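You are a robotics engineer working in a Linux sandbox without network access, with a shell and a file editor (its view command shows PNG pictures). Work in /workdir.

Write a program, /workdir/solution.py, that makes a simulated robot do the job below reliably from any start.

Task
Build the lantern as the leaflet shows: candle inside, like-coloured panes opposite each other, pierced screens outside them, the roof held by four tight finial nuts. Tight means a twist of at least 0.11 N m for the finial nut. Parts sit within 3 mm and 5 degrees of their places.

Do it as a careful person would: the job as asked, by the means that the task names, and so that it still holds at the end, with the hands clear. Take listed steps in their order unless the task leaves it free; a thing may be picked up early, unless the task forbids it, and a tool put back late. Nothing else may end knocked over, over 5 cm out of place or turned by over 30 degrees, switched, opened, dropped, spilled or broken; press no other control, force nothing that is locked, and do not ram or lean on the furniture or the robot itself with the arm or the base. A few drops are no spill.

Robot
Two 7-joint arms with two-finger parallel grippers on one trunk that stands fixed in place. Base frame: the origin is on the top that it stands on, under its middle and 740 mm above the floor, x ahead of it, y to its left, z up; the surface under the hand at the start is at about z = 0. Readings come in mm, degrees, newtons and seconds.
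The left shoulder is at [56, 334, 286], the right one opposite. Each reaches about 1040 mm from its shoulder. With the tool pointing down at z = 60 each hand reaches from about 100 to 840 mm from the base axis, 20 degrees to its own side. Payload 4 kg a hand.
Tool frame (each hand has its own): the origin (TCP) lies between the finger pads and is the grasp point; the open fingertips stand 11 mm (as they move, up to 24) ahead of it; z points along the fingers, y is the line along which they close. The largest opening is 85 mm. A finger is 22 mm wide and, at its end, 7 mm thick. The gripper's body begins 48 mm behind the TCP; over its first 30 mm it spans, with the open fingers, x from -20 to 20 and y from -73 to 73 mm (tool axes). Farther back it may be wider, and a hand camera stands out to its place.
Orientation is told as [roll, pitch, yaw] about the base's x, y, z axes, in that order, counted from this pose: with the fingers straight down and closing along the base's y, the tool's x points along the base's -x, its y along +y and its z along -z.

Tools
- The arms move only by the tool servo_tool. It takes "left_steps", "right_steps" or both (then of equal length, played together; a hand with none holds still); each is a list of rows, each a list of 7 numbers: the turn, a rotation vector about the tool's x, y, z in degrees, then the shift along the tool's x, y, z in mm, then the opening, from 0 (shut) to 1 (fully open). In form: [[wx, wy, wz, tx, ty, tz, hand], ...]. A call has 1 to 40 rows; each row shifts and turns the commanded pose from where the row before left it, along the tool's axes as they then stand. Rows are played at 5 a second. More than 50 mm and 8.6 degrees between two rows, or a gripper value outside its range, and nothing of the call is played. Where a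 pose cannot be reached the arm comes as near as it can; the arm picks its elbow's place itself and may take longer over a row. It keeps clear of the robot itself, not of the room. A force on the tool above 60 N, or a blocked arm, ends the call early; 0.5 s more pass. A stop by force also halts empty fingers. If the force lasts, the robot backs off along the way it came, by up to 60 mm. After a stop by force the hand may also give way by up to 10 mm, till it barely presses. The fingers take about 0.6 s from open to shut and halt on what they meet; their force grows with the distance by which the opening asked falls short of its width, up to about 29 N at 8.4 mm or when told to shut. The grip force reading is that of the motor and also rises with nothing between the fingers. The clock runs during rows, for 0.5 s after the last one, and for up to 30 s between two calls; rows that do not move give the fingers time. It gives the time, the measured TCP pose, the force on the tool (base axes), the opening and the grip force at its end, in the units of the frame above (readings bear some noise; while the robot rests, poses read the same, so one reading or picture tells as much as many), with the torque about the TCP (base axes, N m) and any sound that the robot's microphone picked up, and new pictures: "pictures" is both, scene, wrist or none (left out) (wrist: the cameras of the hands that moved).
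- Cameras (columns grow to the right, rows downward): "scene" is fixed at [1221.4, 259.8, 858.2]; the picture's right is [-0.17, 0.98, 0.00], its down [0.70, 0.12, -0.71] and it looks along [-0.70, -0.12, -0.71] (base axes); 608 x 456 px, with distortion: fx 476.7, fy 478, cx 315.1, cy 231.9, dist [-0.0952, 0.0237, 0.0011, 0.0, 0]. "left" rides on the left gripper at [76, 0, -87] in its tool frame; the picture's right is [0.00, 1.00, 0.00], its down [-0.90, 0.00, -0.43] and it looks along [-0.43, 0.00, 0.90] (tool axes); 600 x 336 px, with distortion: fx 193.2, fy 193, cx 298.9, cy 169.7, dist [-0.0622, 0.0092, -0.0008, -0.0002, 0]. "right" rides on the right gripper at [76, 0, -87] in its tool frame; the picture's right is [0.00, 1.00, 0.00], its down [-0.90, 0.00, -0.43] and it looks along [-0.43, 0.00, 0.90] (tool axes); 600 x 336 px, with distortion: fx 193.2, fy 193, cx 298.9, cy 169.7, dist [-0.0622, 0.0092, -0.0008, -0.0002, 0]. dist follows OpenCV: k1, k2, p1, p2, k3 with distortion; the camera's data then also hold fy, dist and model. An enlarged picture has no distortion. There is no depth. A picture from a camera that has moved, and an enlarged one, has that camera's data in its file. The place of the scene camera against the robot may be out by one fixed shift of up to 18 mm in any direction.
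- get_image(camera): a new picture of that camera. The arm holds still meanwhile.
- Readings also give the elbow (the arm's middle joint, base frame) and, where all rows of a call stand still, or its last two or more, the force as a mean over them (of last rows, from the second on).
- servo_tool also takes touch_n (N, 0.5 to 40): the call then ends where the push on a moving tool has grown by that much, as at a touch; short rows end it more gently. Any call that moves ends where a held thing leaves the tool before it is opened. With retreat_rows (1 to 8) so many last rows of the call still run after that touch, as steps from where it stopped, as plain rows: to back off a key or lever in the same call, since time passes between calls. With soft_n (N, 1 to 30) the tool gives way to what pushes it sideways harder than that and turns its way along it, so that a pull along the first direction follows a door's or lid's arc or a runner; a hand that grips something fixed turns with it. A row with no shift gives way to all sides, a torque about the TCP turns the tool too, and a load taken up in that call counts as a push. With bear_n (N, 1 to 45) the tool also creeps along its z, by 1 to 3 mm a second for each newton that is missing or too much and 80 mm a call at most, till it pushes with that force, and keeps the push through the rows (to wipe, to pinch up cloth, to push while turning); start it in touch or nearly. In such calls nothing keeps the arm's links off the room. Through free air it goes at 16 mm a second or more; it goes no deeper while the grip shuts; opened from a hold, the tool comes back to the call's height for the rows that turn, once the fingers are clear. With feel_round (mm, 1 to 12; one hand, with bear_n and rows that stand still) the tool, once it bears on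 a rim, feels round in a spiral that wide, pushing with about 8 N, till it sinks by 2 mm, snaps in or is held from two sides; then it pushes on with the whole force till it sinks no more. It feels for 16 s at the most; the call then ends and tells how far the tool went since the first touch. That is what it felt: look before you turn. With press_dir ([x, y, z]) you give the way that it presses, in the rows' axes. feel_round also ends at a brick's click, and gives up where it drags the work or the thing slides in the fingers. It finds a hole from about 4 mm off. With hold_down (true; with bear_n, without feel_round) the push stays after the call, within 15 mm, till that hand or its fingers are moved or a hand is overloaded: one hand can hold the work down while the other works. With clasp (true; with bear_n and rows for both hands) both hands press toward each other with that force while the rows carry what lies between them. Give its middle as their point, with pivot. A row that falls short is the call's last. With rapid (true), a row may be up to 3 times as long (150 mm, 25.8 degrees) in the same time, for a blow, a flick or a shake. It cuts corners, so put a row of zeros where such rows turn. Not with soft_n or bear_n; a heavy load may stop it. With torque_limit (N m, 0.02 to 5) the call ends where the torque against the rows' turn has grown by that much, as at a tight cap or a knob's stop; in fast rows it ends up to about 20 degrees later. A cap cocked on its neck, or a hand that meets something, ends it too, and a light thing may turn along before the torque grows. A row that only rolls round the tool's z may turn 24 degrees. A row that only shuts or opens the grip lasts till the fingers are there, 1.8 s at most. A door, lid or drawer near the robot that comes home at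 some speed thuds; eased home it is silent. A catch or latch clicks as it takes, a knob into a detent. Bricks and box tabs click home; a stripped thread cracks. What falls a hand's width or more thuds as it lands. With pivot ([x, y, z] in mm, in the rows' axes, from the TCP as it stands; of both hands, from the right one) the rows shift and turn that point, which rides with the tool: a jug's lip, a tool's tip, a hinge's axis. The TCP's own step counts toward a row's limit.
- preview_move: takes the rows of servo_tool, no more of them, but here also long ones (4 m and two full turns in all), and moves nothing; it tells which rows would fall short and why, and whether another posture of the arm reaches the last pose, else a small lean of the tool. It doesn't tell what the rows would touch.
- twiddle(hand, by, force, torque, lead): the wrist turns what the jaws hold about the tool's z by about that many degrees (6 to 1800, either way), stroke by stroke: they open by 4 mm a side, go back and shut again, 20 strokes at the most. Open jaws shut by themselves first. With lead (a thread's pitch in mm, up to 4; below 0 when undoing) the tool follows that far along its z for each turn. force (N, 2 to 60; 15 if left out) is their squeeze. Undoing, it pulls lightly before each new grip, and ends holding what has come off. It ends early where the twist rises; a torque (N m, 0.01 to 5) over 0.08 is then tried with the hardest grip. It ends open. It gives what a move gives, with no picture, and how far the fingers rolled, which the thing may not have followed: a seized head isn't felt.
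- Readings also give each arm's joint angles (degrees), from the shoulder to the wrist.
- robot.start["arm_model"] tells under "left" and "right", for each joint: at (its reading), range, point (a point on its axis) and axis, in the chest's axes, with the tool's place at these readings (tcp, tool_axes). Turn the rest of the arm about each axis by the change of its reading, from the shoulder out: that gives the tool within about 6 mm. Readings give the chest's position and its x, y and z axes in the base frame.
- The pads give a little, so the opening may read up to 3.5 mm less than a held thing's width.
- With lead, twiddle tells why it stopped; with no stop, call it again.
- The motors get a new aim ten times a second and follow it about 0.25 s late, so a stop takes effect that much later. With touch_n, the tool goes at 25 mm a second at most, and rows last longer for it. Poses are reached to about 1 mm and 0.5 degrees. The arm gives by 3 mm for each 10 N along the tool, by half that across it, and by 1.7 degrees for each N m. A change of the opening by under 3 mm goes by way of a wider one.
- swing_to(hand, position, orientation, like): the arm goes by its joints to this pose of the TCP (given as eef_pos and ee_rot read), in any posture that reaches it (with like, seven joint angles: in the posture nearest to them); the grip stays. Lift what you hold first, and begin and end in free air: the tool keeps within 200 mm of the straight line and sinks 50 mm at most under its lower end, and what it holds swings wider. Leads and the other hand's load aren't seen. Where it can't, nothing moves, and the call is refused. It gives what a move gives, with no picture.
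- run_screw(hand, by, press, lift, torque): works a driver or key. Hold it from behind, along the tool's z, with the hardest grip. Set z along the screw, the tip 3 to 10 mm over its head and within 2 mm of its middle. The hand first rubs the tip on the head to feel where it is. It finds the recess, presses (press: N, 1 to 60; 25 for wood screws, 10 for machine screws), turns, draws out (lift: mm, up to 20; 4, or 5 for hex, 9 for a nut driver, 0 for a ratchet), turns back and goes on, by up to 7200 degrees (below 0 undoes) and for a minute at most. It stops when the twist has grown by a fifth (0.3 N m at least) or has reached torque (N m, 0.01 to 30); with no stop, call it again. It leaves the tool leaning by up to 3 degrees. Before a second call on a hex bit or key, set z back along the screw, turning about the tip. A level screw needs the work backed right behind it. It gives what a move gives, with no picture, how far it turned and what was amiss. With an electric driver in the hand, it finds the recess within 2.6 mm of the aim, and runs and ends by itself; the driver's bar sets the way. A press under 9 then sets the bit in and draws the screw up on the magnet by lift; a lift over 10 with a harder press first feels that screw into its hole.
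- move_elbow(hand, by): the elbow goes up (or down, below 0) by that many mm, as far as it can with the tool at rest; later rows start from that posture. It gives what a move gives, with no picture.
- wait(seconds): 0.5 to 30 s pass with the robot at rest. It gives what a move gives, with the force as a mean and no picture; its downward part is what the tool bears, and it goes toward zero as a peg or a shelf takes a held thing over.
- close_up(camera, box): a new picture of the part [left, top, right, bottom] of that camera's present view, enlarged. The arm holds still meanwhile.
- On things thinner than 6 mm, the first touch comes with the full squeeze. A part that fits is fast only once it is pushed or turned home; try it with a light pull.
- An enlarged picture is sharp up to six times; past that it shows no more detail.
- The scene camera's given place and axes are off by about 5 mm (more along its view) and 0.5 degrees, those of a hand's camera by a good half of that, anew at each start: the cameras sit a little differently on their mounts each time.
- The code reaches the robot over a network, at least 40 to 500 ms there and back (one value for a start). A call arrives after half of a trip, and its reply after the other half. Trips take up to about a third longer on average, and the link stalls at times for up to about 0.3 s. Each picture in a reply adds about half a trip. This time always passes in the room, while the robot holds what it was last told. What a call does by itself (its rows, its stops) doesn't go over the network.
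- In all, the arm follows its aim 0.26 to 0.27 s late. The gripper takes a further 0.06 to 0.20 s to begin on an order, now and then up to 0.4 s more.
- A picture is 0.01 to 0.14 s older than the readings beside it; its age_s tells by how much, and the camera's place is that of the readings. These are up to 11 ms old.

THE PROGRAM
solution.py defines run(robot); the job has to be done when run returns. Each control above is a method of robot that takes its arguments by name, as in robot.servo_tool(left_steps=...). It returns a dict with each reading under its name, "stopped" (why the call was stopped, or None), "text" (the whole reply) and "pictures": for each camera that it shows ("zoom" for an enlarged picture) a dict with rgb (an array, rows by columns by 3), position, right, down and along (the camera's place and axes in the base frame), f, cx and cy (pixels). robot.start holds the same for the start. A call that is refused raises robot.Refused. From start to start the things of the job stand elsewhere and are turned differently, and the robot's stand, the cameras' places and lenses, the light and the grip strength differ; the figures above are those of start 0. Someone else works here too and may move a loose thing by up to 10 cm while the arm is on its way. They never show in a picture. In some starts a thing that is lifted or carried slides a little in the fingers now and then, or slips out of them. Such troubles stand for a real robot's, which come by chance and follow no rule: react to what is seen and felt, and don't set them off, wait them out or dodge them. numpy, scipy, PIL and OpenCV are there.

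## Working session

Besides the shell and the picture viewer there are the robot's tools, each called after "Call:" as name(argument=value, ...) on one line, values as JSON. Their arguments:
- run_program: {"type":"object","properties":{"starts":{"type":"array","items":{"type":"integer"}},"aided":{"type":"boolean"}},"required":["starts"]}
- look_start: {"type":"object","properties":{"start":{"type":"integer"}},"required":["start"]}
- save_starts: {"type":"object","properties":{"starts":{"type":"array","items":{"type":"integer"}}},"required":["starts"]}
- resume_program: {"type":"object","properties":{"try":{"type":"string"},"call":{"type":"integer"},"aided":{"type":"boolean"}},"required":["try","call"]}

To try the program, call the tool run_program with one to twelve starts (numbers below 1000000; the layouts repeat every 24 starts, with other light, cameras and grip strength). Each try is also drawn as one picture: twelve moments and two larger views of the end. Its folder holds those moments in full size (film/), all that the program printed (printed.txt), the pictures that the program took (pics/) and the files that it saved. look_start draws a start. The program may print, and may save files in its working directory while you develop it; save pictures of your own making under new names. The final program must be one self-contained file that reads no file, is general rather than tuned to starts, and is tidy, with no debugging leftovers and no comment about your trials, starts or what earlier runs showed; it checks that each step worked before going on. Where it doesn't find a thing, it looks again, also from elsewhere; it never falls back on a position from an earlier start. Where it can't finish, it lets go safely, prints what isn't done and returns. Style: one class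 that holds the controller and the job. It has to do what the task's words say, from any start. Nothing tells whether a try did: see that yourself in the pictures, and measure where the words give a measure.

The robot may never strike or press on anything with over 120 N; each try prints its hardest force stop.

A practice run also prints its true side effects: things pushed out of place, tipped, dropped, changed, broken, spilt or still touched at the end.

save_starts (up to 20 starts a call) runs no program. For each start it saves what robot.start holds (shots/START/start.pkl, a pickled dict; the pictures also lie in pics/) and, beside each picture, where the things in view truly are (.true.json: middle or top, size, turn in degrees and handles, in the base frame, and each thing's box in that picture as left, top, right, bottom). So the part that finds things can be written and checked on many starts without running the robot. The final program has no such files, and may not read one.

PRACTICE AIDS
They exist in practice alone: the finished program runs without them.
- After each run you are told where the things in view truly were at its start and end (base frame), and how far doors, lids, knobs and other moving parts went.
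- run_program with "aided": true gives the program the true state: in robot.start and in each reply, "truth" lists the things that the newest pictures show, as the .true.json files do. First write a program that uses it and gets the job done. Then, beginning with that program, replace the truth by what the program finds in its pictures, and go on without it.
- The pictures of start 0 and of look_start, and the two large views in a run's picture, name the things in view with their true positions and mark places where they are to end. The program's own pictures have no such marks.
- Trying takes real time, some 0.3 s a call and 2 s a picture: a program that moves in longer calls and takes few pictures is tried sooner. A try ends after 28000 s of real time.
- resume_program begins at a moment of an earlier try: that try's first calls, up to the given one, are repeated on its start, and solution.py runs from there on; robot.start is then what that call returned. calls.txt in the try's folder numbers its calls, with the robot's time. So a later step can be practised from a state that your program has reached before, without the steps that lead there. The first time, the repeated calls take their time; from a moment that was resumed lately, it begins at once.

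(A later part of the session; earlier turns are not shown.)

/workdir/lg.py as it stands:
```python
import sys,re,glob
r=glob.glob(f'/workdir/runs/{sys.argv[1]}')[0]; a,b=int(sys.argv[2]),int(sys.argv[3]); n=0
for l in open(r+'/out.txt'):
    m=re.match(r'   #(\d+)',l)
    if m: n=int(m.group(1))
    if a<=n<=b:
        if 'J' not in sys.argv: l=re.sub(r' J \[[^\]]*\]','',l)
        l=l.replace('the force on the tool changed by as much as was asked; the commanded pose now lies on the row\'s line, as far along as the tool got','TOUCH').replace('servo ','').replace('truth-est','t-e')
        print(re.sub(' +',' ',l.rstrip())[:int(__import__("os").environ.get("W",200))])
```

Call:
run_program(starts=[27,28,31,33,38,45,47,24,25,32,34,35], aided=true)

```text
start 27: the program ran to its end; ended at 1554 s after 410 calls; force stops 0; side effects: none; picture: runs/023_start27/film.png
truly, at the start (base frame, mm): lantern frame middle [503.0, -29.0, 80.0], turned -153.0 degrees; pierced screen middle [266.0, -231.0, 70.0], turned -45.0 degrees; pierced screen middle [303.0, -194.0, 70.0], turned -45.0 degrees; pierced screen middle [340.0, -158.0, 70.0], turned -45.0 degrees; pierced screen middle [376.0, -121.0, 70.0], turned -45.0 degrees; orange pane middle [175.0, -138.0, 70.0], turned -45.0 degrees; purple pane middle [212.0, -101.0, 70.0], turned -45.0 degrees; orange pane middle [249.0, -65.0, 70.0], turned -45.0 degrees; purple pane middle [285.0, -28.0, 70.0], turned -45.0 degrees; pillar candle middle [746.0, 437.0, 22.0], turned -59.0 degrees; lantern roof middle [587.0, 257.0, 48.0], turned -143.0 degrees; finial nut middle [470.0, 160.0, 15.0], turned -19.0 degrees; finial nut middle [658.0, 118.0, 23.0], turned 50.0 degrees; finial nut middle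 [763.0, 170.0, 23.0], turned 95.0 degrees; finial nut middle [711.0, 268.0, 23.0], turned 108.0 degrees; lantern leaflet middle [514.0, 493.0, 133.0], turned 44.0 degrees
truly, at the end (base frame, mm): lantern frame middle [504.0, -30.0, 80.0], turned -152.0 degrees; pierced screen middle [555.0, -3.0, 80.0], turned -62.0 degrees; pierced screen middle [532.0, -81.0, 80.0], turned -152.0 degrees; pierced screen middle [453.0, -57.0, 80.0], turned -62.0 degrees; pierced screen middle [476.0, 21.0, 80.0], turned -151.0 degrees; orange pane middle [529.0, -75.0, 80.0], turned -151.0 degrees; purple pane middle [549.0, -7.0, 80.0], turned -62.0 degrees; orange pane middle [480.0, 14.0, 80.0], turned -152.0 degrees; purple pane middle [460.0, -55.0, 80.0], turned -62.0 degrees; pillar candle middle [505.0, -31.0, 61.0], turned -16.0 degrees; lantern roof middle [505.0, -31.0, 186.0], turned -152.0 degrees; finial nut middle [526.0, 43.0, 164.0], turned -6.0 degrees; finial nut middle [482.0, -103.0, 164.0], turned 22.0 degrees; finial nut middle [577.0, -52.0, 164.0], turned 18.0 degrees; finial nut middle [431.0, -8.0, 164.0], turned 37.0 degrees; lantern leaflet middle [514.0, 493.0, 133.0], turned 44.0 degrees
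TROUBLE 261 the nut slipped out of the fingers
The lantern is built. 410 calls

start 28: the program ran to its end; ended at 1650 s after 396 calls; force stops 0; side effects: none; picture: runs/023_start28/film.png
truly, at the start (base frame, mm): lantern frame middle [355.0, 122.0, 80.0], turned -1.0 degrees; pierced screen middle [226.0, -207.0, 70.0], turned -41.0 degrees; pierced screen middle [260.0, -168.0, 70.0], turned -41.0 degrees; pierced screen middle [294.0, -128.0, 70.0], turned -41.0 degrees; pierced screen middle [328.0, -89.0, 70.0], turned -41.0 degrees; orange pane middle [128.0, -120.0, 70.0], turned -41.0 degrees; purple pane middle [163.0, -81.0, 70.0], turned -41.0 degrees; orange pane middle [197.0, -42.0, 70.0], turned -41.0 degrees; purple pane middle [231.0, -3.0, 70.0], turned -41.0 degrees; pillar candle middle [747.0, 410.0, 22.0], turned 129.0 degrees; lantern roof middle [535.0, 264.0, 48.0], turned 14.0 degrees; finial nut middle [500.0, -19.0, 15.0], turned -126.0 degrees; finial nut middle [695.0, 93.0, 15.0], turned -139.0 degrees; finial nut middle [676.0, 198.0, 23.0], turned 17.0 degrees; finial nut middle [757.0, 177.0, 15.0], turned 29.0 degrees; lantern leaflet middle [417.0, 526.0, 133.0], turned 47.0 degrees
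truly, at the end (base frame, mm): lantern frame middle [354.0, 123.0, 80.0], turned -3.0 degrees; pierced screen middle [413.0, 119.0, 80.0], turned -93.0 degrees; pierced screen middle [351.0, 65.0, 80.0], turned 177.0 degrees; pierced screen middle [357.0, 181.0, 80.0], turned 177.0 degrees; orange pane middle [352.0, 71.0, 80.0], turned 177.0 degrees; purple pane middle [405.0, 120.0, 80.0], turned -93.0 degrees; pillar candle middle [354.0, 124.0, 61.0], turned 95.0 degrees; lantern roof middle [354.0, 122.0, 186.0], turned -3.0 degrees; finial nut middle [411.0, 174.0, 164.0], turned -47.0 degrees; finial nut middle [303.0, 179.0, 164.0], turned -164.0 degrees; finial nut middle [297.0, 72.0, 164.0], turned -38.0 degrees; finial nut middle [405.0, 66.0, 164.0], turned -18.0 degrees; lantern leaflet middle [417.0, 526.0, 133.0], turned 47.0 degrees; lantern roof board middle [602.0, 280.0, 4.0], turned 43.0 degrees
The lantern is built. 396 calls

start 31: the program ran to its end; ended at 1557 s after 395 calls; force stops 0; side effects: none; picture: runs/023_start31/film.png
truly, at the start (base frame, mm): lantern frame middle [453.0, 42.0, 80.0], turned 18.0 degrees; pierced screen middle [222.0, -191.0, 70.0], turned -48.0 degrees; pierced screen middle [261.0, -156.0, 70.0], turned -48.0 degrees; pierced screen middle [300.0, -121.0, 70.0], turned -48.0 degrees; pierced screen middle [338.0, -86.0, 70.0], turned -48.0 degrees; orange pane middle [136.0, -94.0, 70.0], turned -48.0 degrees; purple pane middle [175.0, -59.0, 70.0], turned -48.0 degrees; orange pane middle [214.0, -24.0, 70.0], turned -48.0 degrees; purple pane middle [252.0, 11.0, 70.0], turned -48.0 degrees; pillar candle middle [695.0, 452.0, 22.0], turned -40.0 degrees; lantern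 roof middle [538.0, 273.0, 48.0], turned -136.0 degrees; finial nut middle [618.0, 91.0, 23.0], turned 24.0 degrees; finial nut middle [637.0, 143.0, 23.0], turned 173.0 degrees; finial nut middle [654.0, 233.0, 23.0], turned 24.0 degrees; finial nut middle [775.0, 326.0, 15.0], turned -1.0 degrees; lantern sheet board middle [238.0, -90.0, 15.0], turned 42.0 degrees
truly, at the end (base frame, mm): lantern frame middle [452.0, 42.0, 80.0], turned 18.0 degrees; pierced screen middle [508.0, 60.0, 80.0], turned -72.0 degrees; pierced screen middle [471.0, -13.0, 80.0], turned -162.0 degrees; pierced screen middle [398.0, 23.0, 80.0], turned -72.0 degrees; pierced screen middle [434.0, 97.0, 80.0], turned -162.0 degrees; orange pane middle [468.0, -6.0, 80.0], turned -162.0 degrees; purple pane middle [501.0, 58.0, 80.0], turned -72.0 degrees; orange pane middle [436.0, 90.0, 80.0], turned -162.0 degrees; purple pane middle [404.0, 27.0, 80.0], turned -72.0 degrees; pillar candle middle [453.0, 43.0, 61.0], turned 10.0 degrees; lantern roof middle [453.0, 42.0, 186.0], turned -162.0 degrees; finial nut middle [384.0, 76.0, 164.0], turned 25.0 degrees; finial nut middle [418.0, -26.0, 164.0], turned 145.0 degrees; finial nut middle [486.0, 110.0, 164.0], turned -9.0 degrees; finial nut middle [521.0, 8.0, 164.0], turned -41.0 degrees; lantern leaflet middle [463.0, 523.0, 133.0], turned 44.0 degrees
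The lantern is built. 395 calls

start 33: the program ran to its end; ended at 1615 s after 396 calls; force stops 0; side effects: none; picture: runs/023_start33/film.png
truly, at the start (base frame, mm): lantern frame middle [506.0, -20.0, 80.0], turned -11.0 degrees; pierced screen middle [254.0, -242.0, 70.0], turned -52.0 degrees; pierced screen middle [294.0, -210.0, 70.0], turned -52.0 degrees; pierced screen middle [335.0, -178.0, 70.0], turned -52.0 degrees; pierced screen middle [376.0, -146.0, 70.0], turned -52.0 degrees; orange pane middle [174.0, -140.0, 70.0], turned -52.0 degrees; purple pane middle [215.0, -107.0, 70.0], turned -52.0 degrees; orange pane middle [256.0, -75.0, 70.0], turned -52.0 degrees; purple pane middle [296.0, -43.0, 70.0], turned -52.0 degrees; pillar candle middle [742.0, 396.0, 22.0], turned 136.0 degrees; lantern roof middle [574.0, 243.0, 48.0], turned -133.0 degrees; finial nut middle [454.0, 120.0, 15.0], turned -116.0 degrees; finial nut middle [687.0, 38.0, 15.0], turned -175.0 degrees; finial nut middle [734.0, 164.0, 23.0], turned -133.0 degrees; finial nut middle [795.0, 224.0, 23.0], turned 80.0 degrees; lantern roof board middle [642.0, 235.0, 4.0], turned 47.0 degrees
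truly, at the end (base frame, mm): lantern frame middle [505.0, -20.0, 80.0], turned -12.0 degrees; pierced screen middle [517.0, 37.0, 80.0], turned 168.0 degrees; pierced screen middle [561.0, -32.0, 80.0], turned -102.0 degrees; pierced screen middle [493.0, -77.0, 80.0], turned 168.0 degrees; pierced screen middle [449.0, -8.0, 80.0], turned -102.0 degrees; orange pane middle [555.0, -31.0, 80.0], turned -102.0 degrees; orange pane middle [455.0, -9.0, 80.0], turned -102.0 degrees; purple pane middle [495.0, -69.0, 80.0], turned 168.0 degrees; lantern roof middle [505.0, -20.0, 186.0], turned -102.0 degrees; finial nut middle [463.0, 44.0, 164.0], turned 111.0 degrees; finial nut middle [547.0, -84.0, 164.0], turned 170.0 degrees; finial nut middle [441.0, -62.0, 164.0], turned 160.0 degrees; finial nut middle [569.0, 22.0, 164.0], turned 65.0 degrees; lantern leaflet middle [479.0, 512.0, 133.0], turned 39.0 degrees; lantern sheet board middle [277.0, -141.0, 15.0], turned 39.0 degrees
The lantern is built. 396 calls

start 38: the program ran to its end; ended at 1549 s after 389 calls; force stops 0; side effects: none; picture: runs/023_start38/film.png
truly, at the start (base frame, mm): lantern frame middle [352.0, 130.0, 80.0], turned 123.0 degrees; pierced screen middle [253.0, -228.0, 70.0], turned -53.0 degrees; pierced screen middle [295.0, -196.0, 70.0], turned -53.0 degrees; pierced screen middle [336.0, -165.0, 70.0], turned -53.0 degrees; pierced screen middle [378.0, -134.0, 70.0], turned -53.0 degrees; orange pane middle [176.0, -123.0, 70.0], turned -53.0 degrees; purple pane middle [217.0, -92.0, 70.0], turned -53.0 degrees; orange pane middle [259.0, -61.0, 70.0], turned -53.0 degrees; purple pane middle [300.0, -29.0, 70.0], turned -53.0 degrees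; pillar candle middle [737.0, 432.0, 43.0], turned -118.0 degrees; lantern roof middle [565.0, 194.0, 48.0], turned 141.0 degrees; finial nut middle [650.0, 70.0, 23.0], turned -57.0 degrees; finial nut middle [685.0, 87.0, 23.0], turned 41.0 degrees; finial nut middle [761.0, 137.0, 23.0], turned 42.0 degrees; finial nut middle [768.0, 369.0, 15.0], turned 46.0 degrees; lantern leaflet middle [466.0, 479.0, 133.0], turned 55.0 degrees
truly, at the end (base frame, mm): lantern frame middle [351.0, 130.0, 80.0], turned 121.0 degrees; pierced screen middle [382.0, 81.0, 80.0], turned -149.0 degrees; pierced screen middle [302.0, 100.0, 80.0], turned -59.0 degrees; pierced screen middle [321.0, 181.0, 80.0], turned -149.0 degrees; orange pane middle [378.0, 87.0, 80.0], turned -149.0 degrees; purple pane middle [395.0, 158.0, 80.0], turned -59.0 degrees; orange pane middle [325.0, 173.0, 80.0], turned -149.0 degrees; purple pane middle [308.0, 104.0, 80.0], turned -59.0 degrees; pillar candle middle [351.0, 131.0, 61.0], turned -132.0 degrees; lantern roof middle [351.0, 129.0, 186.0], turned 121.0 degrees; finial nut middle [369.0, 205.0, 164.0], turned -148.0 degrees; finial nut middle [333.0, 56.0, 164.0], turned 6.0 degrees; finial nut middle [425.0, 112.0, 164.0], turned -59.0 degrees; finial nut middle [277.0, 149.0, 164.0], turned 1.0 degrees; lantern leaflet middle [466.0, 479.0, 133.0], turned 55.0 degrees; lantern sheet board middle [276.0, -129.0, 15.0], turned 36.0 degrees
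The lantern is built. 389 calls

start 45: the program ran to its end; ended at 1609 s after 420 calls; force stops 0; side effects: none; picture: runs/023_start45/film.png
truly, at the start (base frame, mm): lantern frame middle [491.0, 35.0, 80.0], turned -70.0 degrees; pierced screen middle [268.0, -246.0, 70.0], turned -49.0 degrees; pierced screen middle [307.0, -212.0, 70.0], turned -49.0 degrees; pierced screen middle [347.0, -178.0, 70.0], turned -49.0 degrees; pierced screen middle [386.0, -144.0, 70.0], turned -49.0 degrees; orange pane middle [184.0, -147.0, 70.0], turned -49.0 degrees; purple pane middle [223.0, -113.0, 70.0], turned -49.0 degrees; orange pane middle [263.0, -79.0, 70.0], turned -49.0 degrees; purple pane middle [302.0, -45.0, 70.0], turned -49.0 degrees; pillar candle middle [617.0, 361.0, 51.0], turned -172.0 degrees; lantern roof middle [573.0, 233.0, 48.0], turned -135.0 degrees; finial nut middle [697.0, 49.0, 15.0], turned -172.0 degrees; finial nut middle [759.0, 106.0, 15.0], turned 43.0 degrees; finial nut middle [701.0, 243.0, 23.0], turned 119.0 degrees; finial nut middle [772.0, 321.0, 15.0], turned 89.0 degrees; lantern leaflet middle [477.0, 486.0, 133.0], turned 58.0 degrees
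truly, at the end (base frame, mm): lantern frame middle [490.0, 33.0, 80.0], turned -69.0 degrees; pierced screen middle [545.0, 54.0, 80.0], turned -69.0 degrees; pierced screen middle [512.0, -21.0, 80.0], turned -159.0 degrees; pierced screen middle [436.0, 13.0, 80.0], turned -69.0 degrees; pierced screen middle [470.0, 87.0, 80.0], turned -159.0 degrees; orange pane middle [509.0, -13.0, 80.0], turned -159.0 degrees; purple pane middle [537.0, 51.0, 80.0], turned -69.0 degrees; purple pane middle [443.0, 16.0, 80.0], turned -69.0 degrees; pillar candle middle [490.0, 33.0, 61.0], turned 180.0 degrees; lantern roof middle [490.0, 33.0, 186.0], turned -159.0 degrees; finial nut middle [459.0, -36.0, 164.0], turned 172.0 degrees; finial nut middle [560.0, 2.0, 164.0], turned 90.0 degrees; finial nut middle [521.0, 103.0, 164.0], turned 89.0 degrees; finial nut middle [421.0, 64.0, 164.0], turned 33.0 degrees; lantern leaflet middle [477.0, 486.0, 133.0], turned 58.0 degrees; lantern sheet board middle [285.0, -146.0, 15.0], turned 40.0 degrees
TROUBLE 232 the roof slipped out of the fingers
The lantern is built. 420 calls

start 47: the program ran to its end; ended at 1529 s after 387 calls; force stops 0; side effects: none; picture: runs/023_start47/film.png
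truly, at the start (base frame, mm): lantern frame middle [484.0, -5.0, 80.0], turned 90.0 degrees; pierced screen middle [280.0, -240.0, 70.0], turned -40.0 degrees; pierced screen middle [313.0, -201.0, 70.0], turned -40.0 degrees; pierced screen middle [347.0, -161.0, 70.0], turned -40.0 degrees; pierced screen middle [381.0, -122.0, 70.0], turned -40.0 degrees; orange pane middle [181.0, -155.0, 70.0], turned -40.0 degrees; purple pane middle [215.0, -115.0, 70.0], turned -40.0 degrees; orange pane middle [249.0, -76.0, 70.0], turned -40.0 degrees; purple pane middle [283.0, -36.0, 70.0], turned -40.0 degrees; pillar candle middle [714.0, 387.0, 43.0], turned -113.0 degrees; lantern roof middle [557.0, 237.0, 48.0], turned -139.0 degrees; finial nut middle [600.0, 144.0, 23.0], turned -54.0 degrees; finial nut middle [707.0, 37.0, 15.0], turned -108.0 degrees; finial nut middle [710.0, 132.0, 23.0], turned -13.0 degrees; finial nut middle [815.0, 242.0, 15.0], turned 157.0 degrees; lantern sheet board middle [281.0, -138.0, 15.0], turned 50.0 degrees
truly, at the end (base frame, mm): lantern frame middle [483.0, -3.0, 80.0], turned 90.0 degrees; pierced screen middle [541.0, -3.0, 80.0], turned -90.0 degrees; pierced screen middle [483.0, -61.0, 80.0], turned 180.0 degrees; pierced screen middle [425.0, -2.0, 80.0], turned -90.0 degrees; pierced screen middle [484.0, 55.0, 80.0], turned 180.0 degrees; orange pane middle [484.0, -53.0, 80.0], turned 180.0 degrees; purple pane middle [535.0, -4.0, 80.0], turned -90.0 degrees; orange pane middle [484.0, 47.0, 80.0], turned 180.0 degrees; purple pane middle [433.0, -3.0, 80.0], turned -90.0 degrees; pillar candle middle [483.0, -4.0, 61.0], turned -144.0 degrees; lantern roof middle [483.0, -3.0, 186.0], turned 180.0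 degrees; finial nut middle [537.0, 51.0, 164.0], turned -24.0 degrees; finial nut middle [429.0, 51.0, 164.0], turned -128.0 degrees; finial nut middle [429.0, -57.0, 164.0], turned -62.0 degrees; finial nut middle [537.0, -57.0, 164.0], turned -179.0 degrees; lantern leaflet middle [469.0, 468.0, 133.0], turned 51.0 degrees
The lantern is built. 387 calls

start 24: the program ran to its end; ended at 648 s after 302 calls; force stops 0; side effects: none; picture: runs/023_start24/film.png
truly, at the start (base frame, mm): lantern frame middle [372.0, 148.0, 80.0], turned -17.0 degrees; pierced screen middle [281.0, -242.0, 70.0], turned -42.0 degrees; pierced screen middle [316.0, -203.0, 70.0], turned -42.0 degrees; pierced screen middle [351.0, -164.0, 70.0], turned -42.0 degrees; pierced screen middle [386.0, -126.0, 70.0], turned -42.0 degrees; orange pane middle [185.0, -154.0, 70.0], turned -42.0 degrees; purple pane middle [220.0, -115.0, 70.0], turned -42.0 degrees; orange pane middle [255.0, -77.0, 70.0], turned -42.0 degrees; purple pane middle [290.0, -38.0, 70.0], turned -42.0 degrees; pillar candle middle [726.0, 308.0, 51.0], turned -8.0 degrees; lantern roof middle [572.0, 276.0, 48.0], turned -139.0 degrees; finial nut middle [558.0, 141.0, 15.0], turned 70.0 degrees; finial nut middle [603.0, 2.0, 15.0], turned -34.0 degrees; finial nut middle [755.0, 163.0, 23.0], turned 25.0 degrees; finial nut middle [785.0, 102.0, 15.0], turned 142.0 degrees; lantern sheet board middle [286.0, -139.0, 15.0], turned 48.0 degrees
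truly, at the end (base frame, mm): lantern frame middle [372.0, 148.0, 80.0], turned -17.0 degrees; pierced screen middle [388.0, 205.0, 80.0], turned 163.0 degrees; pierced screen middle [428.0, 132.0, 80.0], turned -107.0 degrees; pierced screen middle [355.0, 92.0, 80.0], turned 163.0 degrees; pierced screen middle [317.0, 165.0, 80.0], turned -107.0 degrees; orange pane middle [422.0, 134.0, 80.0], turned -107.0 degrees; purple pane middle [388.0, 198.0, 80.0], turned 163.0 degrees; orange pane middle [324.0, 162.0, 80.0], turned -107.0 degrees; purple pane middle [357.0, 100.0, 80.0], turned 163.0 degrees; pillar candle middle [372.0, 147.0, 61.0], turned -55.0 degrees; lantern roof middle [372.0, 149.0, 186.0], turned -107.0 degrees; finial nut middle [558.0, 141.0, 15.0], turned 70.0 degrees; finial nut middle [603.0, 2.0, 15.0], turned -34.0 degrees; finial nut middle [755.0, 163.0, 23.0], turned 25.0 degrees; finial nut middle [785.0, 102.0, 15.0], turned 142.0 degrees; lantern leaflet middle [498.0, 502.0, 133.0], turned 52.0 degrees
TROUBLE 261 the fingers missed the nut
TROUBLE 274 the fingers missed the nut
TROUBLE 287 the fingers missed the nut
TROUBLE 300 the fingers missed the nut
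Not done: nut 1, tightening nut 1, nut 2, tightening nut 2, nut 3, tightening nut 3, nut 4, tightening nut 4 302 calls

start 25: the program ran to its end; ended at 1468 s after 545 calls; force stops 0; side effects: none; picture: runs/023_start25/film.png
truly, at the start (base frame, mm): lantern frame middle [374.0, 62.0, 80.0], turned 142.0 degrees; pierced screen middle [269.0, -240.0, 70.0], turned -45.0 degrees; pierced screen middle [306.0, -203.0, 70.0], turned -45.0 degrees; pierced screen middle [343.0, -166.0, 70.0], turned -45.0 degrees; pierced screen middle [380.0, -129.0, 70.0], turned -45.0 degrees; orange pane middle [178.0, -147.0, 70.0], turned -45.0 degrees; purple pane middle [215.0, -110.0, 70.0], turned -45.0 degrees; orange pane middle [252.0, -74.0, 70.0], turned -45.0 degrees; purple pane middle [289.0, -37.0, 70.0], turned -45.0 degrees; pillar candle middle [724.0, 387.0, 43.0], turned 26.0 degrees; lantern roof middle [584.0, 252.0, 48.0], turned -139.0 degrees; finial nut middle [621.0, 148.0, 23.0], turned -164.0 degrees; finial nut middle [777.0, 107.0, 10.0], turned 125.0 degrees; finial nut middle [720.0, 251.0, 23.0], turned 136.0 degrees; finial nut middle [831.0, 285.0, 15.0], turned -144.0 degrees; lantern leaflet middle [487.0, 484.0, 133.0], turned 36.0 degrees
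truly, at the end (base frame, mm): lantern frame middle [373.0, 61.0, 80.0], turned 142.0 degrees; pierced screen middle [408.0, 107.0, 80.0], turned -38.0 degrees; pierced screen middle [418.0, 26.0, 80.0], turned -128.0 degrees; pierced screen middle [337.0, 16.0, 80.0], turned -38.0 degrees; pierced screen middle [327.0, 97.0, 80.0], turned -128.0 degrees; orange pane middle [414.0, 30.0, 80.0], turned -128.0 degrees; purple pane middle [405.0, 101.0, 80.0], turned -38.0 degrees; orange pane middle [334.0, 93.0, 80.0], turned -128.0 degrees; purple pane middle [342.0, 22.0, 80.0], turned -38.0 degrees; pillar candle middle [374.0, 60.0, 61.0], turned 34.0 degrees; lantern roof middle [373.0, 62.0, 186.0], turned -128.0 degrees; finial nut middle [364.0, 137.0, 164.0], turned -179.0 degrees; finial nut middle [555.0, 354.0, 11.0], turned -14.0 degrees; finial nut middle [382.0, -15.0, 164.0], turned 103.0 degrees; finial nut middle [831.0, 285.0, 15.0], turned -144.0 degrees; lantern leaflet middle [487.0, 484.0, 133.0], turned 36.0 degrees
TROUBLE 419 the left arm could not get to [539. 265.  75.]
TROUBLE 496 the nut was not found
TROUBLE 511 the left arm could not get to [538. 265.  77.]
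TROUBLE 536 the fingers missed the nut
Not done: nut 3, tightening nut 3, nut 4, tightening nut 4 545 calls

start 32: the program ran to its end; ended at 1654 s after 411 calls; force stops 0; side effects: none; picture: runs/023_start32/film.png
truly, at the start (base frame, mm): lantern frame middle [453.0, 92.0, 80.0], turned -133.0 degrees; pierced screen middle [230.0, -208.0, 70.0], turned -42.0 degrees; pierced screen middle [265.0, -169.0, 70.0], turned -42.0 degrees; pierced screen middle [300.0, -131.0, 70.0], turned -42.0 degrees; pierced screen middle [334.0, -92.0, 70.0], turned -42.0 degrees; orange pane middle [134.0, -120.0, 70.0], turned -42.0 degrees; purple pane middle [169.0, -81.0, 70.0], turned -42.0 degrees; orange pane middle [204.0, -43.0, 70.0], turned -42.0 degrees; purple pane middle [239.0, -4.0, 70.0], turned -42.0 degrees; pillar candle middle [720.0, 445.0, 22.0], turned 135.0 degrees; lantern roof middle [543.0, 302.0, 48.0], turned -134.0 degrees; finial nut middle [534.0, -25.0, 15.0], turned 72.0 degrees; finial nut middle [700.0, 122.0, 15.0], turned 17.0 degrees; finial nut middle [676.0, 249.0, 23.0], turned -148.0 degrees; finial nut middle [756.0, 167.0, 15.0], turned -146.0 degrees; lantern leaflet middle [436.0, 523.0, 133.0], turned 51.0 degrees
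truly, at the end (base frame, mm): lantern frame middle [453.0, 92.0, 80.0], turned -132.0 degrees; pierced screen middle [492.0, 135.0, 80.0], turned -42.0 degrees; pierced screen middle [496.0, 53.0, 80.0], turned -132.0 degrees; pierced screen middle [415.0, 49.0, 80.0], turned -42.0 degrees; pierced screen middle [410.0, 131.0, 80.0], turned -132.0 degrees; orange pane middle [491.0, 58.0, 80.0], turned -132.0 degrees; orange pane middle [415.0, 125.0, 80.0], turned -132.0 degrees; purple pane middle [420.0, 54.0, 80.0], turned -42.0 degrees; pillar candle middle [453.0, 91.0, 61.0], turned 128.0 degrees; lantern roof middle [453.0, 93.0, 186.0], turned -132.0 degrees; finial nut middle [449.0, 168.0, 164.0], turned 6.0 degrees; finial nut middle [377.0, 88.0, 164.0], turned 5.0 degrees; finial nut middle [457.0, 16.0, 164.0], turned -173.0 degrees; finial nut middle [529.0, 96.0, 164.0], turned 153.0 degrees; lantern leaflet middle [436.0, 523.0, 133.0], turned 51.0 degrees; lantern roof board middle [611.0, 293.0, 4.0], turned 46.0 degrees
TROUBLE 377 the nut slipped out of the fingers
The lantern is built. 411 calls

start 34: the program ran to its end; ended at 1849 s after 460 calls; force stops 0; side effects: none; picture: runs/023_start34/film.png
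truly, at the start (base frame, mm): lantern frame middle [454.0, 39.0, 80.0], turned 145.0 degrees; pierced screen middle [264.0, -245.0, 70.0], turned -41.0 degrees; pierced screen middle [298.0, -205.0, 70.0], turned -41.0 degrees; pierced screen middle [332.0, -166.0, 70.0], turned -41.0 degrees; pierced screen middle [366.0, -126.0, 70.0], turned -41.0 degrees; orange pane middle [166.0, -160.0, 70.0], turned -41.0 degrees; purple pane middle [200.0, -120.0, 70.0], turned -41.0 degrees; orange pane middle [234.0, -81.0, 70.0], turned -41.0 degrees; purple pane middle [268.0, -41.0, 70.0], turned -41.0 degrees; pillar candle middle [720.0, 356.0, 51.0], turned -126.0 degrees; lantern roof middle [565.0, 255.0, 48.0], turned 56.0 degrees; finial nut middle [560.0, -17.0, 15.0], turned 152.0 degrees; finial nut middle [734.0, 139.0, 23.0], turned -97.0 degrees; finial nut middle [786.0, 199.0, 23.0], turned -1.0 degrees; finial nut middle [829.0, 243.0, 23.0], turned 52.0 degrees; lantern leaflet middle [452.0, 467.0, 133.0], turned 45.0 degrees
truly, at the end (base frame, mm): lantern frame middle [452.0, 40.0, 80.0], turned 145.0 degrees; pierced screen middle [485.0, 88.0, 80.0], turned -35.0 degrees; pierced screen middle [500.0, 7.0, 80.0], turned -125.0 degrees; pierced screen middle [420.0, -8.0, 80.0], turned -35.0 degrees; pierced screen middle [405.0, 74.0, 80.0], turned -125.0 degrees; orange pane middle [494.0, 10.0, 80.0], turned -125.0 degrees; purple pane middle [482.0, 82.0, 80.0], turned -35.0 degrees; orange pane middle [411.0, 69.0, 80.0], turned -125.0 degrees; purple pane middle [424.0, -2.0, 80.0], turned -35.0 degrees; pillar candle middle [452.0, 39.0, 61.0], turned -100.0 degrees; lantern roof middle [453.0, 39.0, 186.0], turned 55.0 degrees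; finial nut middle [438.0, 115.0, 164.0], turned 59.0 degrees; finial nut middle [466.0, -35.0, 164.0], turned -115.0 degrees; finial nut middle [377.0, 26.0, 164.0], turned -38.0 degrees; finial nut middle [527.0, 54.0, 164.0], turned -32.0 degrees; lantern leaflet middle [452.0, 467.0, 133.0], turned 45.0 degrees
TROUBLE 280 the fingers missed the nut
The lantern is built. 460 calls

start 35: the program ran to its end; ended at 1268 s after 441 calls; force stops 0; side effects: none; picture: runs/023_start35/film.png
truly, at the start (base frame, mm): lantern frame middle [477.0, 0.0, 80.0], turned -57.0 degrees; pierced screen middle [271.0, -237.0, 70.0], turned -38.0 degrees; pierced screen middle [303.0, -196.0, 70.0], turned -38.0 degrees; pierced screen middle [336.0, -155.0, 70.0], turned -38.0 degrees; pierced screen middle [368.0, -115.0, 70.0], turned -38.0 degrees; orange pane middle [170.0, -156.0, 70.0], turned -38.0 degrees; purple pane middle [202.0, -115.0, 70.0], turned -38.0 degrees; orange pane middle [234.0, -74.0, 70.0], turned -38.0 degrees; purple pane middle [267.0, -33.0, 70.0], turned -38.0 degrees; pillar candle middle [682.0, 301.0, 51.0], turned -159.0 degrees; lantern roof middle [565.0, 209.0, 48.0], turned 168.0 degrees; finial nut middle [619.0, -21.0, 15.0], turned -18.0 degrees; finial nut middle [734.0, 68.0, 10.0], turned 158.0 degrees; finial nut middle [835.0, 185.0, 15.0], turned -86.0 degrees; finial nut middle [756.0, 251.0, 23.0], turned 142.0 degrees; lantern roof board middle [640.0, 223.0, 4.0], turned 45.0 degrees
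truly, at the end (base frame, mm): lantern frame middle [476.0, 1.0, 80.0], turned -57.0 degrees; pierced screen middle [525.0, 32.0, 80.0], turned -57.0 degrees; pierced screen middle [508.0, -48.0, 80.0], turned -147.0 degrees; pierced screen middle [427.0, -30.0, 80.0], turned -57.0 degrees; pierced screen middle [446.0, 49.0, 80.0], turned -147.0 degrees; orange pane middle [504.0, -41.0, 80.0], turned -147.0 degrees; purple pane middle [520.0, 28.0, 80.0], turned -57.0 degrees; purple pane middle [434.0, -27.0, 80.0], turned -57.0 degrees; pillar candle middle [477.0, 1.0, 61.0], turned -156.0 degrees; lantern roof middle [478.0, 0.0, 186.0], turned 123.0 degrees; finial nut middle [493.0, 75.0, 164.0], turned -80.0 degrees; finial nut middle [473.0, 156.0, 11.0], turned 12.0 degrees; finial nut middle [835.0, 185.0, 15.0], turned -86.0 degrees; finial nut middle [460.0, -74.0, 164.0], turned 123.0 degrees; lantern leaflet middle [482.0, 512.0, 133.0], turned 40.0 degrees; lantern sheet board middle [268.0, -136.0, 15.0], turned 51.0 degrees
TROUBLE 421 the nut can't be taken where it is
TROUBLE 427 the nut can't be taken where it is
TROUBLE 433 the nut can't be taken where it is
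TROUBLE 439 the nut can't be taken where it is
Not done: nut 3, tightening nut 3, nut 4, tightening nut 4 441 calls
```

```bash
cd /workdir && W=200 python3 lg.py 023_start24 250 276 J; echo; W=200 python3 lg.py 023_start34 270 300 J
```

```text
 #250 544s l [373.2, 149.0, 283.2] [-0.1, 0.0, 163.4] o 49.7 F [0.8, 0.6, 0.4] J [ 2 12 -34 100 7 70 -21]
STEP set_nut [] # 250 cpu 33
 #251 546s l [419.2, 96.2, 297.2] [0.1, -0.1, 146.8] o 85.0 F [-0.4, -0.3, 0.3] J [ 8 21 -36 86 13 76 -12]
 #253 548s l [486.1, 272.1, 300.6] [0.1, -0.1, 172.2] o 85.0 F [0.0, 0.0, -0.3] J [-11 19 -26 86 8 76 -8]
 match #252 nut 0.87 [558. 140.7 0. ] y0.0 t0.0
 match #254 nut 0.87 [558. 140.7 0. ] y0.0 t0.0
 inspect left nut True [558. 140.7 0. ] y0.0 t0.0
 nut t-e [0. 0.3 0. ] yaw -5.0 tilt 0 0.0
 choose nut ('take tw-48 lean0 hold', '[ 0. 0. 24.] y180.0 t180.0', False) 0.1s
 #255 555s l [554.7, 138.7, 83.7] [-0.1, 0.2, 89.9] o 35.2 F [-0.3, 0.5, 0.0] J [ 0 50 -38 86 34 57 43]
 match #256 nut 0.80 [557.3 141.2 0. ] y90.0 t0.0
 confirm nut True [-0. 0.1 0. ]
 nut t-e [0. 0.2 0. ] yaw -5.0 tilt 0 0.0
 #257 556s l [555.1, 138.6, 75.3] [-0.1, 0.3, 89.9] o 35.2 F [-0.2, 0.5, -0.1] J [ 0 50 -38 86 34 56 43]
 #258 559s l [558.2, 140.0, 30.9] [-0.1, -0.3, 89.9] o 35.2 F [-0.1, -0.3, 1.4] J [ 2 54 -35 86 37 51 41] stopped in row 13 (left hand): TOUCH
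 #259 560s l [558.1, 140.9, 32.7] [0.0, -0.2, 89.9] o 35.2 F [-0.1, 0.9, -0.5] J [ 1 54 -35 87 36 51 42]
 #260 562s l [558.0, 140.8, 32.6] [0.0, -0.3, 89.9] o 35.2 F [0.5, -0.5, -0.4] J [ 1 54 -35 87 36 51 42]
 #261 564s l [558.6, 141.0, 84.4] [-0.1, -0.2, 89.9] o 35.2 F [-0.2, 0.1, -0.5] J [ 0 50 -37 85 33 57 44]
nut 1: the fingers missed the nut
 #262 568s l [441.4, 400.8, 378.8] [-0.3, 0.2, 180.0] o 35.2 F [0.6, 0.7, 0.3] J [-29 11 -23 82 5 88 6]
 #263 570s r [339.7, -370.0, 376.2] [0.4, 0.1, 180.0] o 0.0 F [0.7, -1.0, 0.5] J [ 4 -5 11 98 1 86 7]
STEP set_nut [] # 263 cpu 37
 #264 572s l [417.2, 94.7, 299.9] [-0.1, 0.2, 146.7] o 85.1 F [-0.1, -0.4, -0.6] J [ 6 21 -39 87 14 77 -13]
 #266 575s l [486.0, 268.1, 298.3] [-0.2, -0.1, 171.7] o 85.1 F [-0.5, 0.2, 0.9] J [-13 20 -31 86 11 76 -10]
 match #265 nut 0.87 [557.9 140.7 0. ] y0.0 t0.0
 match #267 nut 0.76 [557.9 140.7 0. ] y0.0 t0.0
 inspect left nut True [557.9 140.7 0. ] y0.0 t0.0
 nut t-e [0.1 0.3 0. ] yaw -5.0 tilt 0 0.0
 choose nut ('take tw-48 lean0 hold', '[ 0. 0. 24.] y180.0 t180.0', False) 0.1s
 #268 581s l [560.5, 139.9, 85.5] [0.0, 0.2, 90.1] o 35.7 F [0.0, 0.5, 0.3] J [ -2 51 -41 84 36 59 42]
 match #269 nut 0.82 [557.9 141.1 0. ] y90.0 t0.0
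 confirm nut True [0. 0.1 0. ]
 nut t-e [0.1 0.2 0. ] yaw -5.0 tilt 0 0.0
 #270 582s l [559.7, 140.4, 76.4] [0.0, 0.2, 90.1] o 35.7 F [0.8, -0.1, -0.2] J [ -2 52 -40 85 37 58 42]
 #271 586s l [559.5, 141.1, 30.9] [-0.1, 0.2, 90.0] o 35.7 F [0.1, -0.2, 1.2] J [ 0 55 -38 86 39 52 40] stopped in row 15 (left hand): TOUCH
 #272 587s l [559.2, 141.5, 31.9] [0.0, 0.2, 90.1] o 35.7 F [0.4, 0.3, 0.3] J [ 0 55 -38 86 39 52 40]
 #273 588s l [559.2, 141.4, 32.0] [0.0, 0.2, 90.1] o 35.7 F [-0.1, -0.1, 0.6] J [ 0 55 -38 86 39 52 40]
 #274 590s l [558.6, 141.8, 82.5] [0.0, 0.2, 90.1] o 35.7 F [0.2, -0.6, -0.7] J [ -2 51 -40 85 36 58 42]
nut 1: the fingers missed the nut
 #275 594s l [439.4, 400.3, 374.2] [0.1, 0.0, -179.9] o 35.7 F [-0.2, -0.8, -0.1] J [-32 12 -26 82 5 87 5]
 #276 596s r [339.8, -370.1, 376.2] [-0.1, 0.0, 180.0] o 0.0 F [0.3, -0.4, 0.0] J [ 4 -5 11 98 1 86 7]
STEP set_nut [] # 276 cpu 40

 #270 710s l [380.5, 175.2, 298.6] [-0.2, -0.2, 154.3] o 85.2 F [-0.1, 0.1, -0.1] J [ 41 8 18 100 -2 73 3]
 #272 713s l [415.6, 354.6, 297.2] [0.2, -0.2, -175.9] o 85.2 F [-1.0, -0.5, 0.9] J [ 22 8 31 101 -4 73 6]
 match #271 nut 0.75 [508.5 243.7 8. ] y0.0 t0.0
 match #273 nut 0.69 [508.5 243.7 8. ] y0.0 t0.0
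 inspect left nut True [508.5 243.7 8. ] y0.0 t0.0
 nut t-e [ 0.5 -0.7 0. ] yaw -2.0 tilt 0 0.0
 choose nut ('take tw-51 lean0 hold', '[ 0. 0. 24.] y180.0 t180.0', False) 0.1s
 #274 721s l [508.2, 243.1, 91.9] [0.1, -0.2, 89.9] o 34.7 F [-0.2, 0.0, -0.3] J [ 17 35 9 102 -8 44 86]
 match #275 nut 0.73 [508.8 244. 8. ] y90.0 t0.0
 confirm nut True [0.2 0.1 0. ]
 nut t-e [ 0.3 -0.9 0. ] yaw -2.0 tilt 0 0.0
 #276 723s l [507.7, 243.8, 83.7] [0.1, -0.2, 89.9] o 34.7 F [0.8, 0.6, 0.5] J [ 17 36 9 102 -8 42 86]
 #277 727s l [507.7, 243.8, 31.5] [0.2, -0.2, 89.9] o 34.7 F [-0.8, 0.5, 0.3] J [ 16 42 8 104 -10 35 88]
 #278 729s l [507.8, 243.7, 31.9] [0.1, -0.2, 89.9] o 0.0 F [0.6, 1.0, 0.9] J [ 16 42 8 104 -10 35 88]
 #279 731s l [507.8, 243.7, 31.8] [0.1, -0.2, 89.9] o 34.8 F [0.0, 0.3, 0.1] J [ 16 42 8 104 -10 35 88]
 #280 734s l [508.2, 242.9, 92.3] [0.1, -0.2, 89.9] o 34.8 F [0.2, -0.2, 0.1] J [ 17 35 9 102 -8 44 86]
nut 1: the fingers missed the nut
 #281 738s l [440.3, 400.4, 374.1] [0.1, 0.0, -179.9] o 34.8 F [-0.5, -0.3, -0.9] J [17 10 35 84 -6 87 18]
 #282 740s r [340.0, -370.1, 376.2] [-0.1, 0.0, 179.9] o 0.0 F [-0.3, 0.5, 1.0] J [ 1 -4 8 98 1 86 8]
STEP set_nut [] # 282 cpu 47
 #283 743s l [380.7, 175.3, 298.1] [0.0, -0.2, 154.5] o 85.3 F [0.8, -0.4, 0.3] J [ 39 8 16 100 -2 73 2]
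 #285 746s l [415.2, 354.6, 296.8] [-0.1, -0.3, -176.0] o 85.3 F [-0.5, -0.5, -1.0] J [ 21 8 29 101 -4 73 5]
 match #284 nut 0.00 [504.7 245. 10.8] y94.9 t88.0
 match #286 nut 0.18 [504.7 245. 10.8] y94.9 t88.0
 inspect left nut False [508.7 243.9 8. ] y90.0 t0.0
 nut t-e [48.3 29.1 0. ] yaw -3.0 tilt 0 0.0
STEP sweep ['left'] # 286 cpu 49
 #287 751s l [507.5, 257.7, 382.5] [0.4, -0.1, 171.0] o 85.3 F [0.0, -0.6, -0.5] J [26 20 27 70 -9 92 8]
 #289 754s l [440.7, 324.7, 383.0] [-0.2, 0.0, 179.0] o 85.3 F [0.1, -0.4, -1.0] J [25 9 29 83 -4 89 5]
 #291 757s l [373.5, 256.5, 382.6] [-0.1, -0.2, 167.1] o 85.3 F [0.1, 0.0, -0.3] J [34 1 21 92 0 88 0]
 #293 760s l [440.9, 188.8, 382.8] [-0.1, -0.1, 160.0] o 85.3 F [0.3, -0.1, -0.3] J [35 13 19 79 -4 90 4]
 #295 763s l [479.3, 180.1, 299.1] [0.1, 0.0, 160.6] o 85.3 F [0.0, -0.8, 0.3] J [34 20 21 85 -7 77 7]
 #297 766s l [406.9, 358.6, 298.4] [0.0, 0.1, -175.7] o 85.3 F [-0.3, 0.1, 0.4] J [ 22 6 30 102 -3 72 5]
 match #296 nut 0.71 [556.5 272.9 8. ] y0.0 t0.0
 match #298 nut 0.67 [556.5 272.9 8. ] y0.0 t0.0
 inspect left nut True [556.5 272.9 8. ] y0.0 t0.0
 nut t-e [0.5 0.1 0. ] yaw -3.0 tilt 0 0.0
 choose nut ('take tw-30 lean0 hold', '[ 0. 0. 24.] y180.0 t180.0', False) 0.1s
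 #299 772s l [556.1, 272.8, 93.3] [-0.1, -0.1, 120.3] o 35.3 F [-0.8, 0.4, 0.3] J [ 16 39 14 93 -12 49 63]
 match #300 nut 0.85 [556.4 273.4 8. ] y120.0 t0.0
 confirm nut True [0. 0.1 0. ]
 nut t-e [ 0.5 -0. 0. ] yaw -3.0 tilt 0 0.0
```

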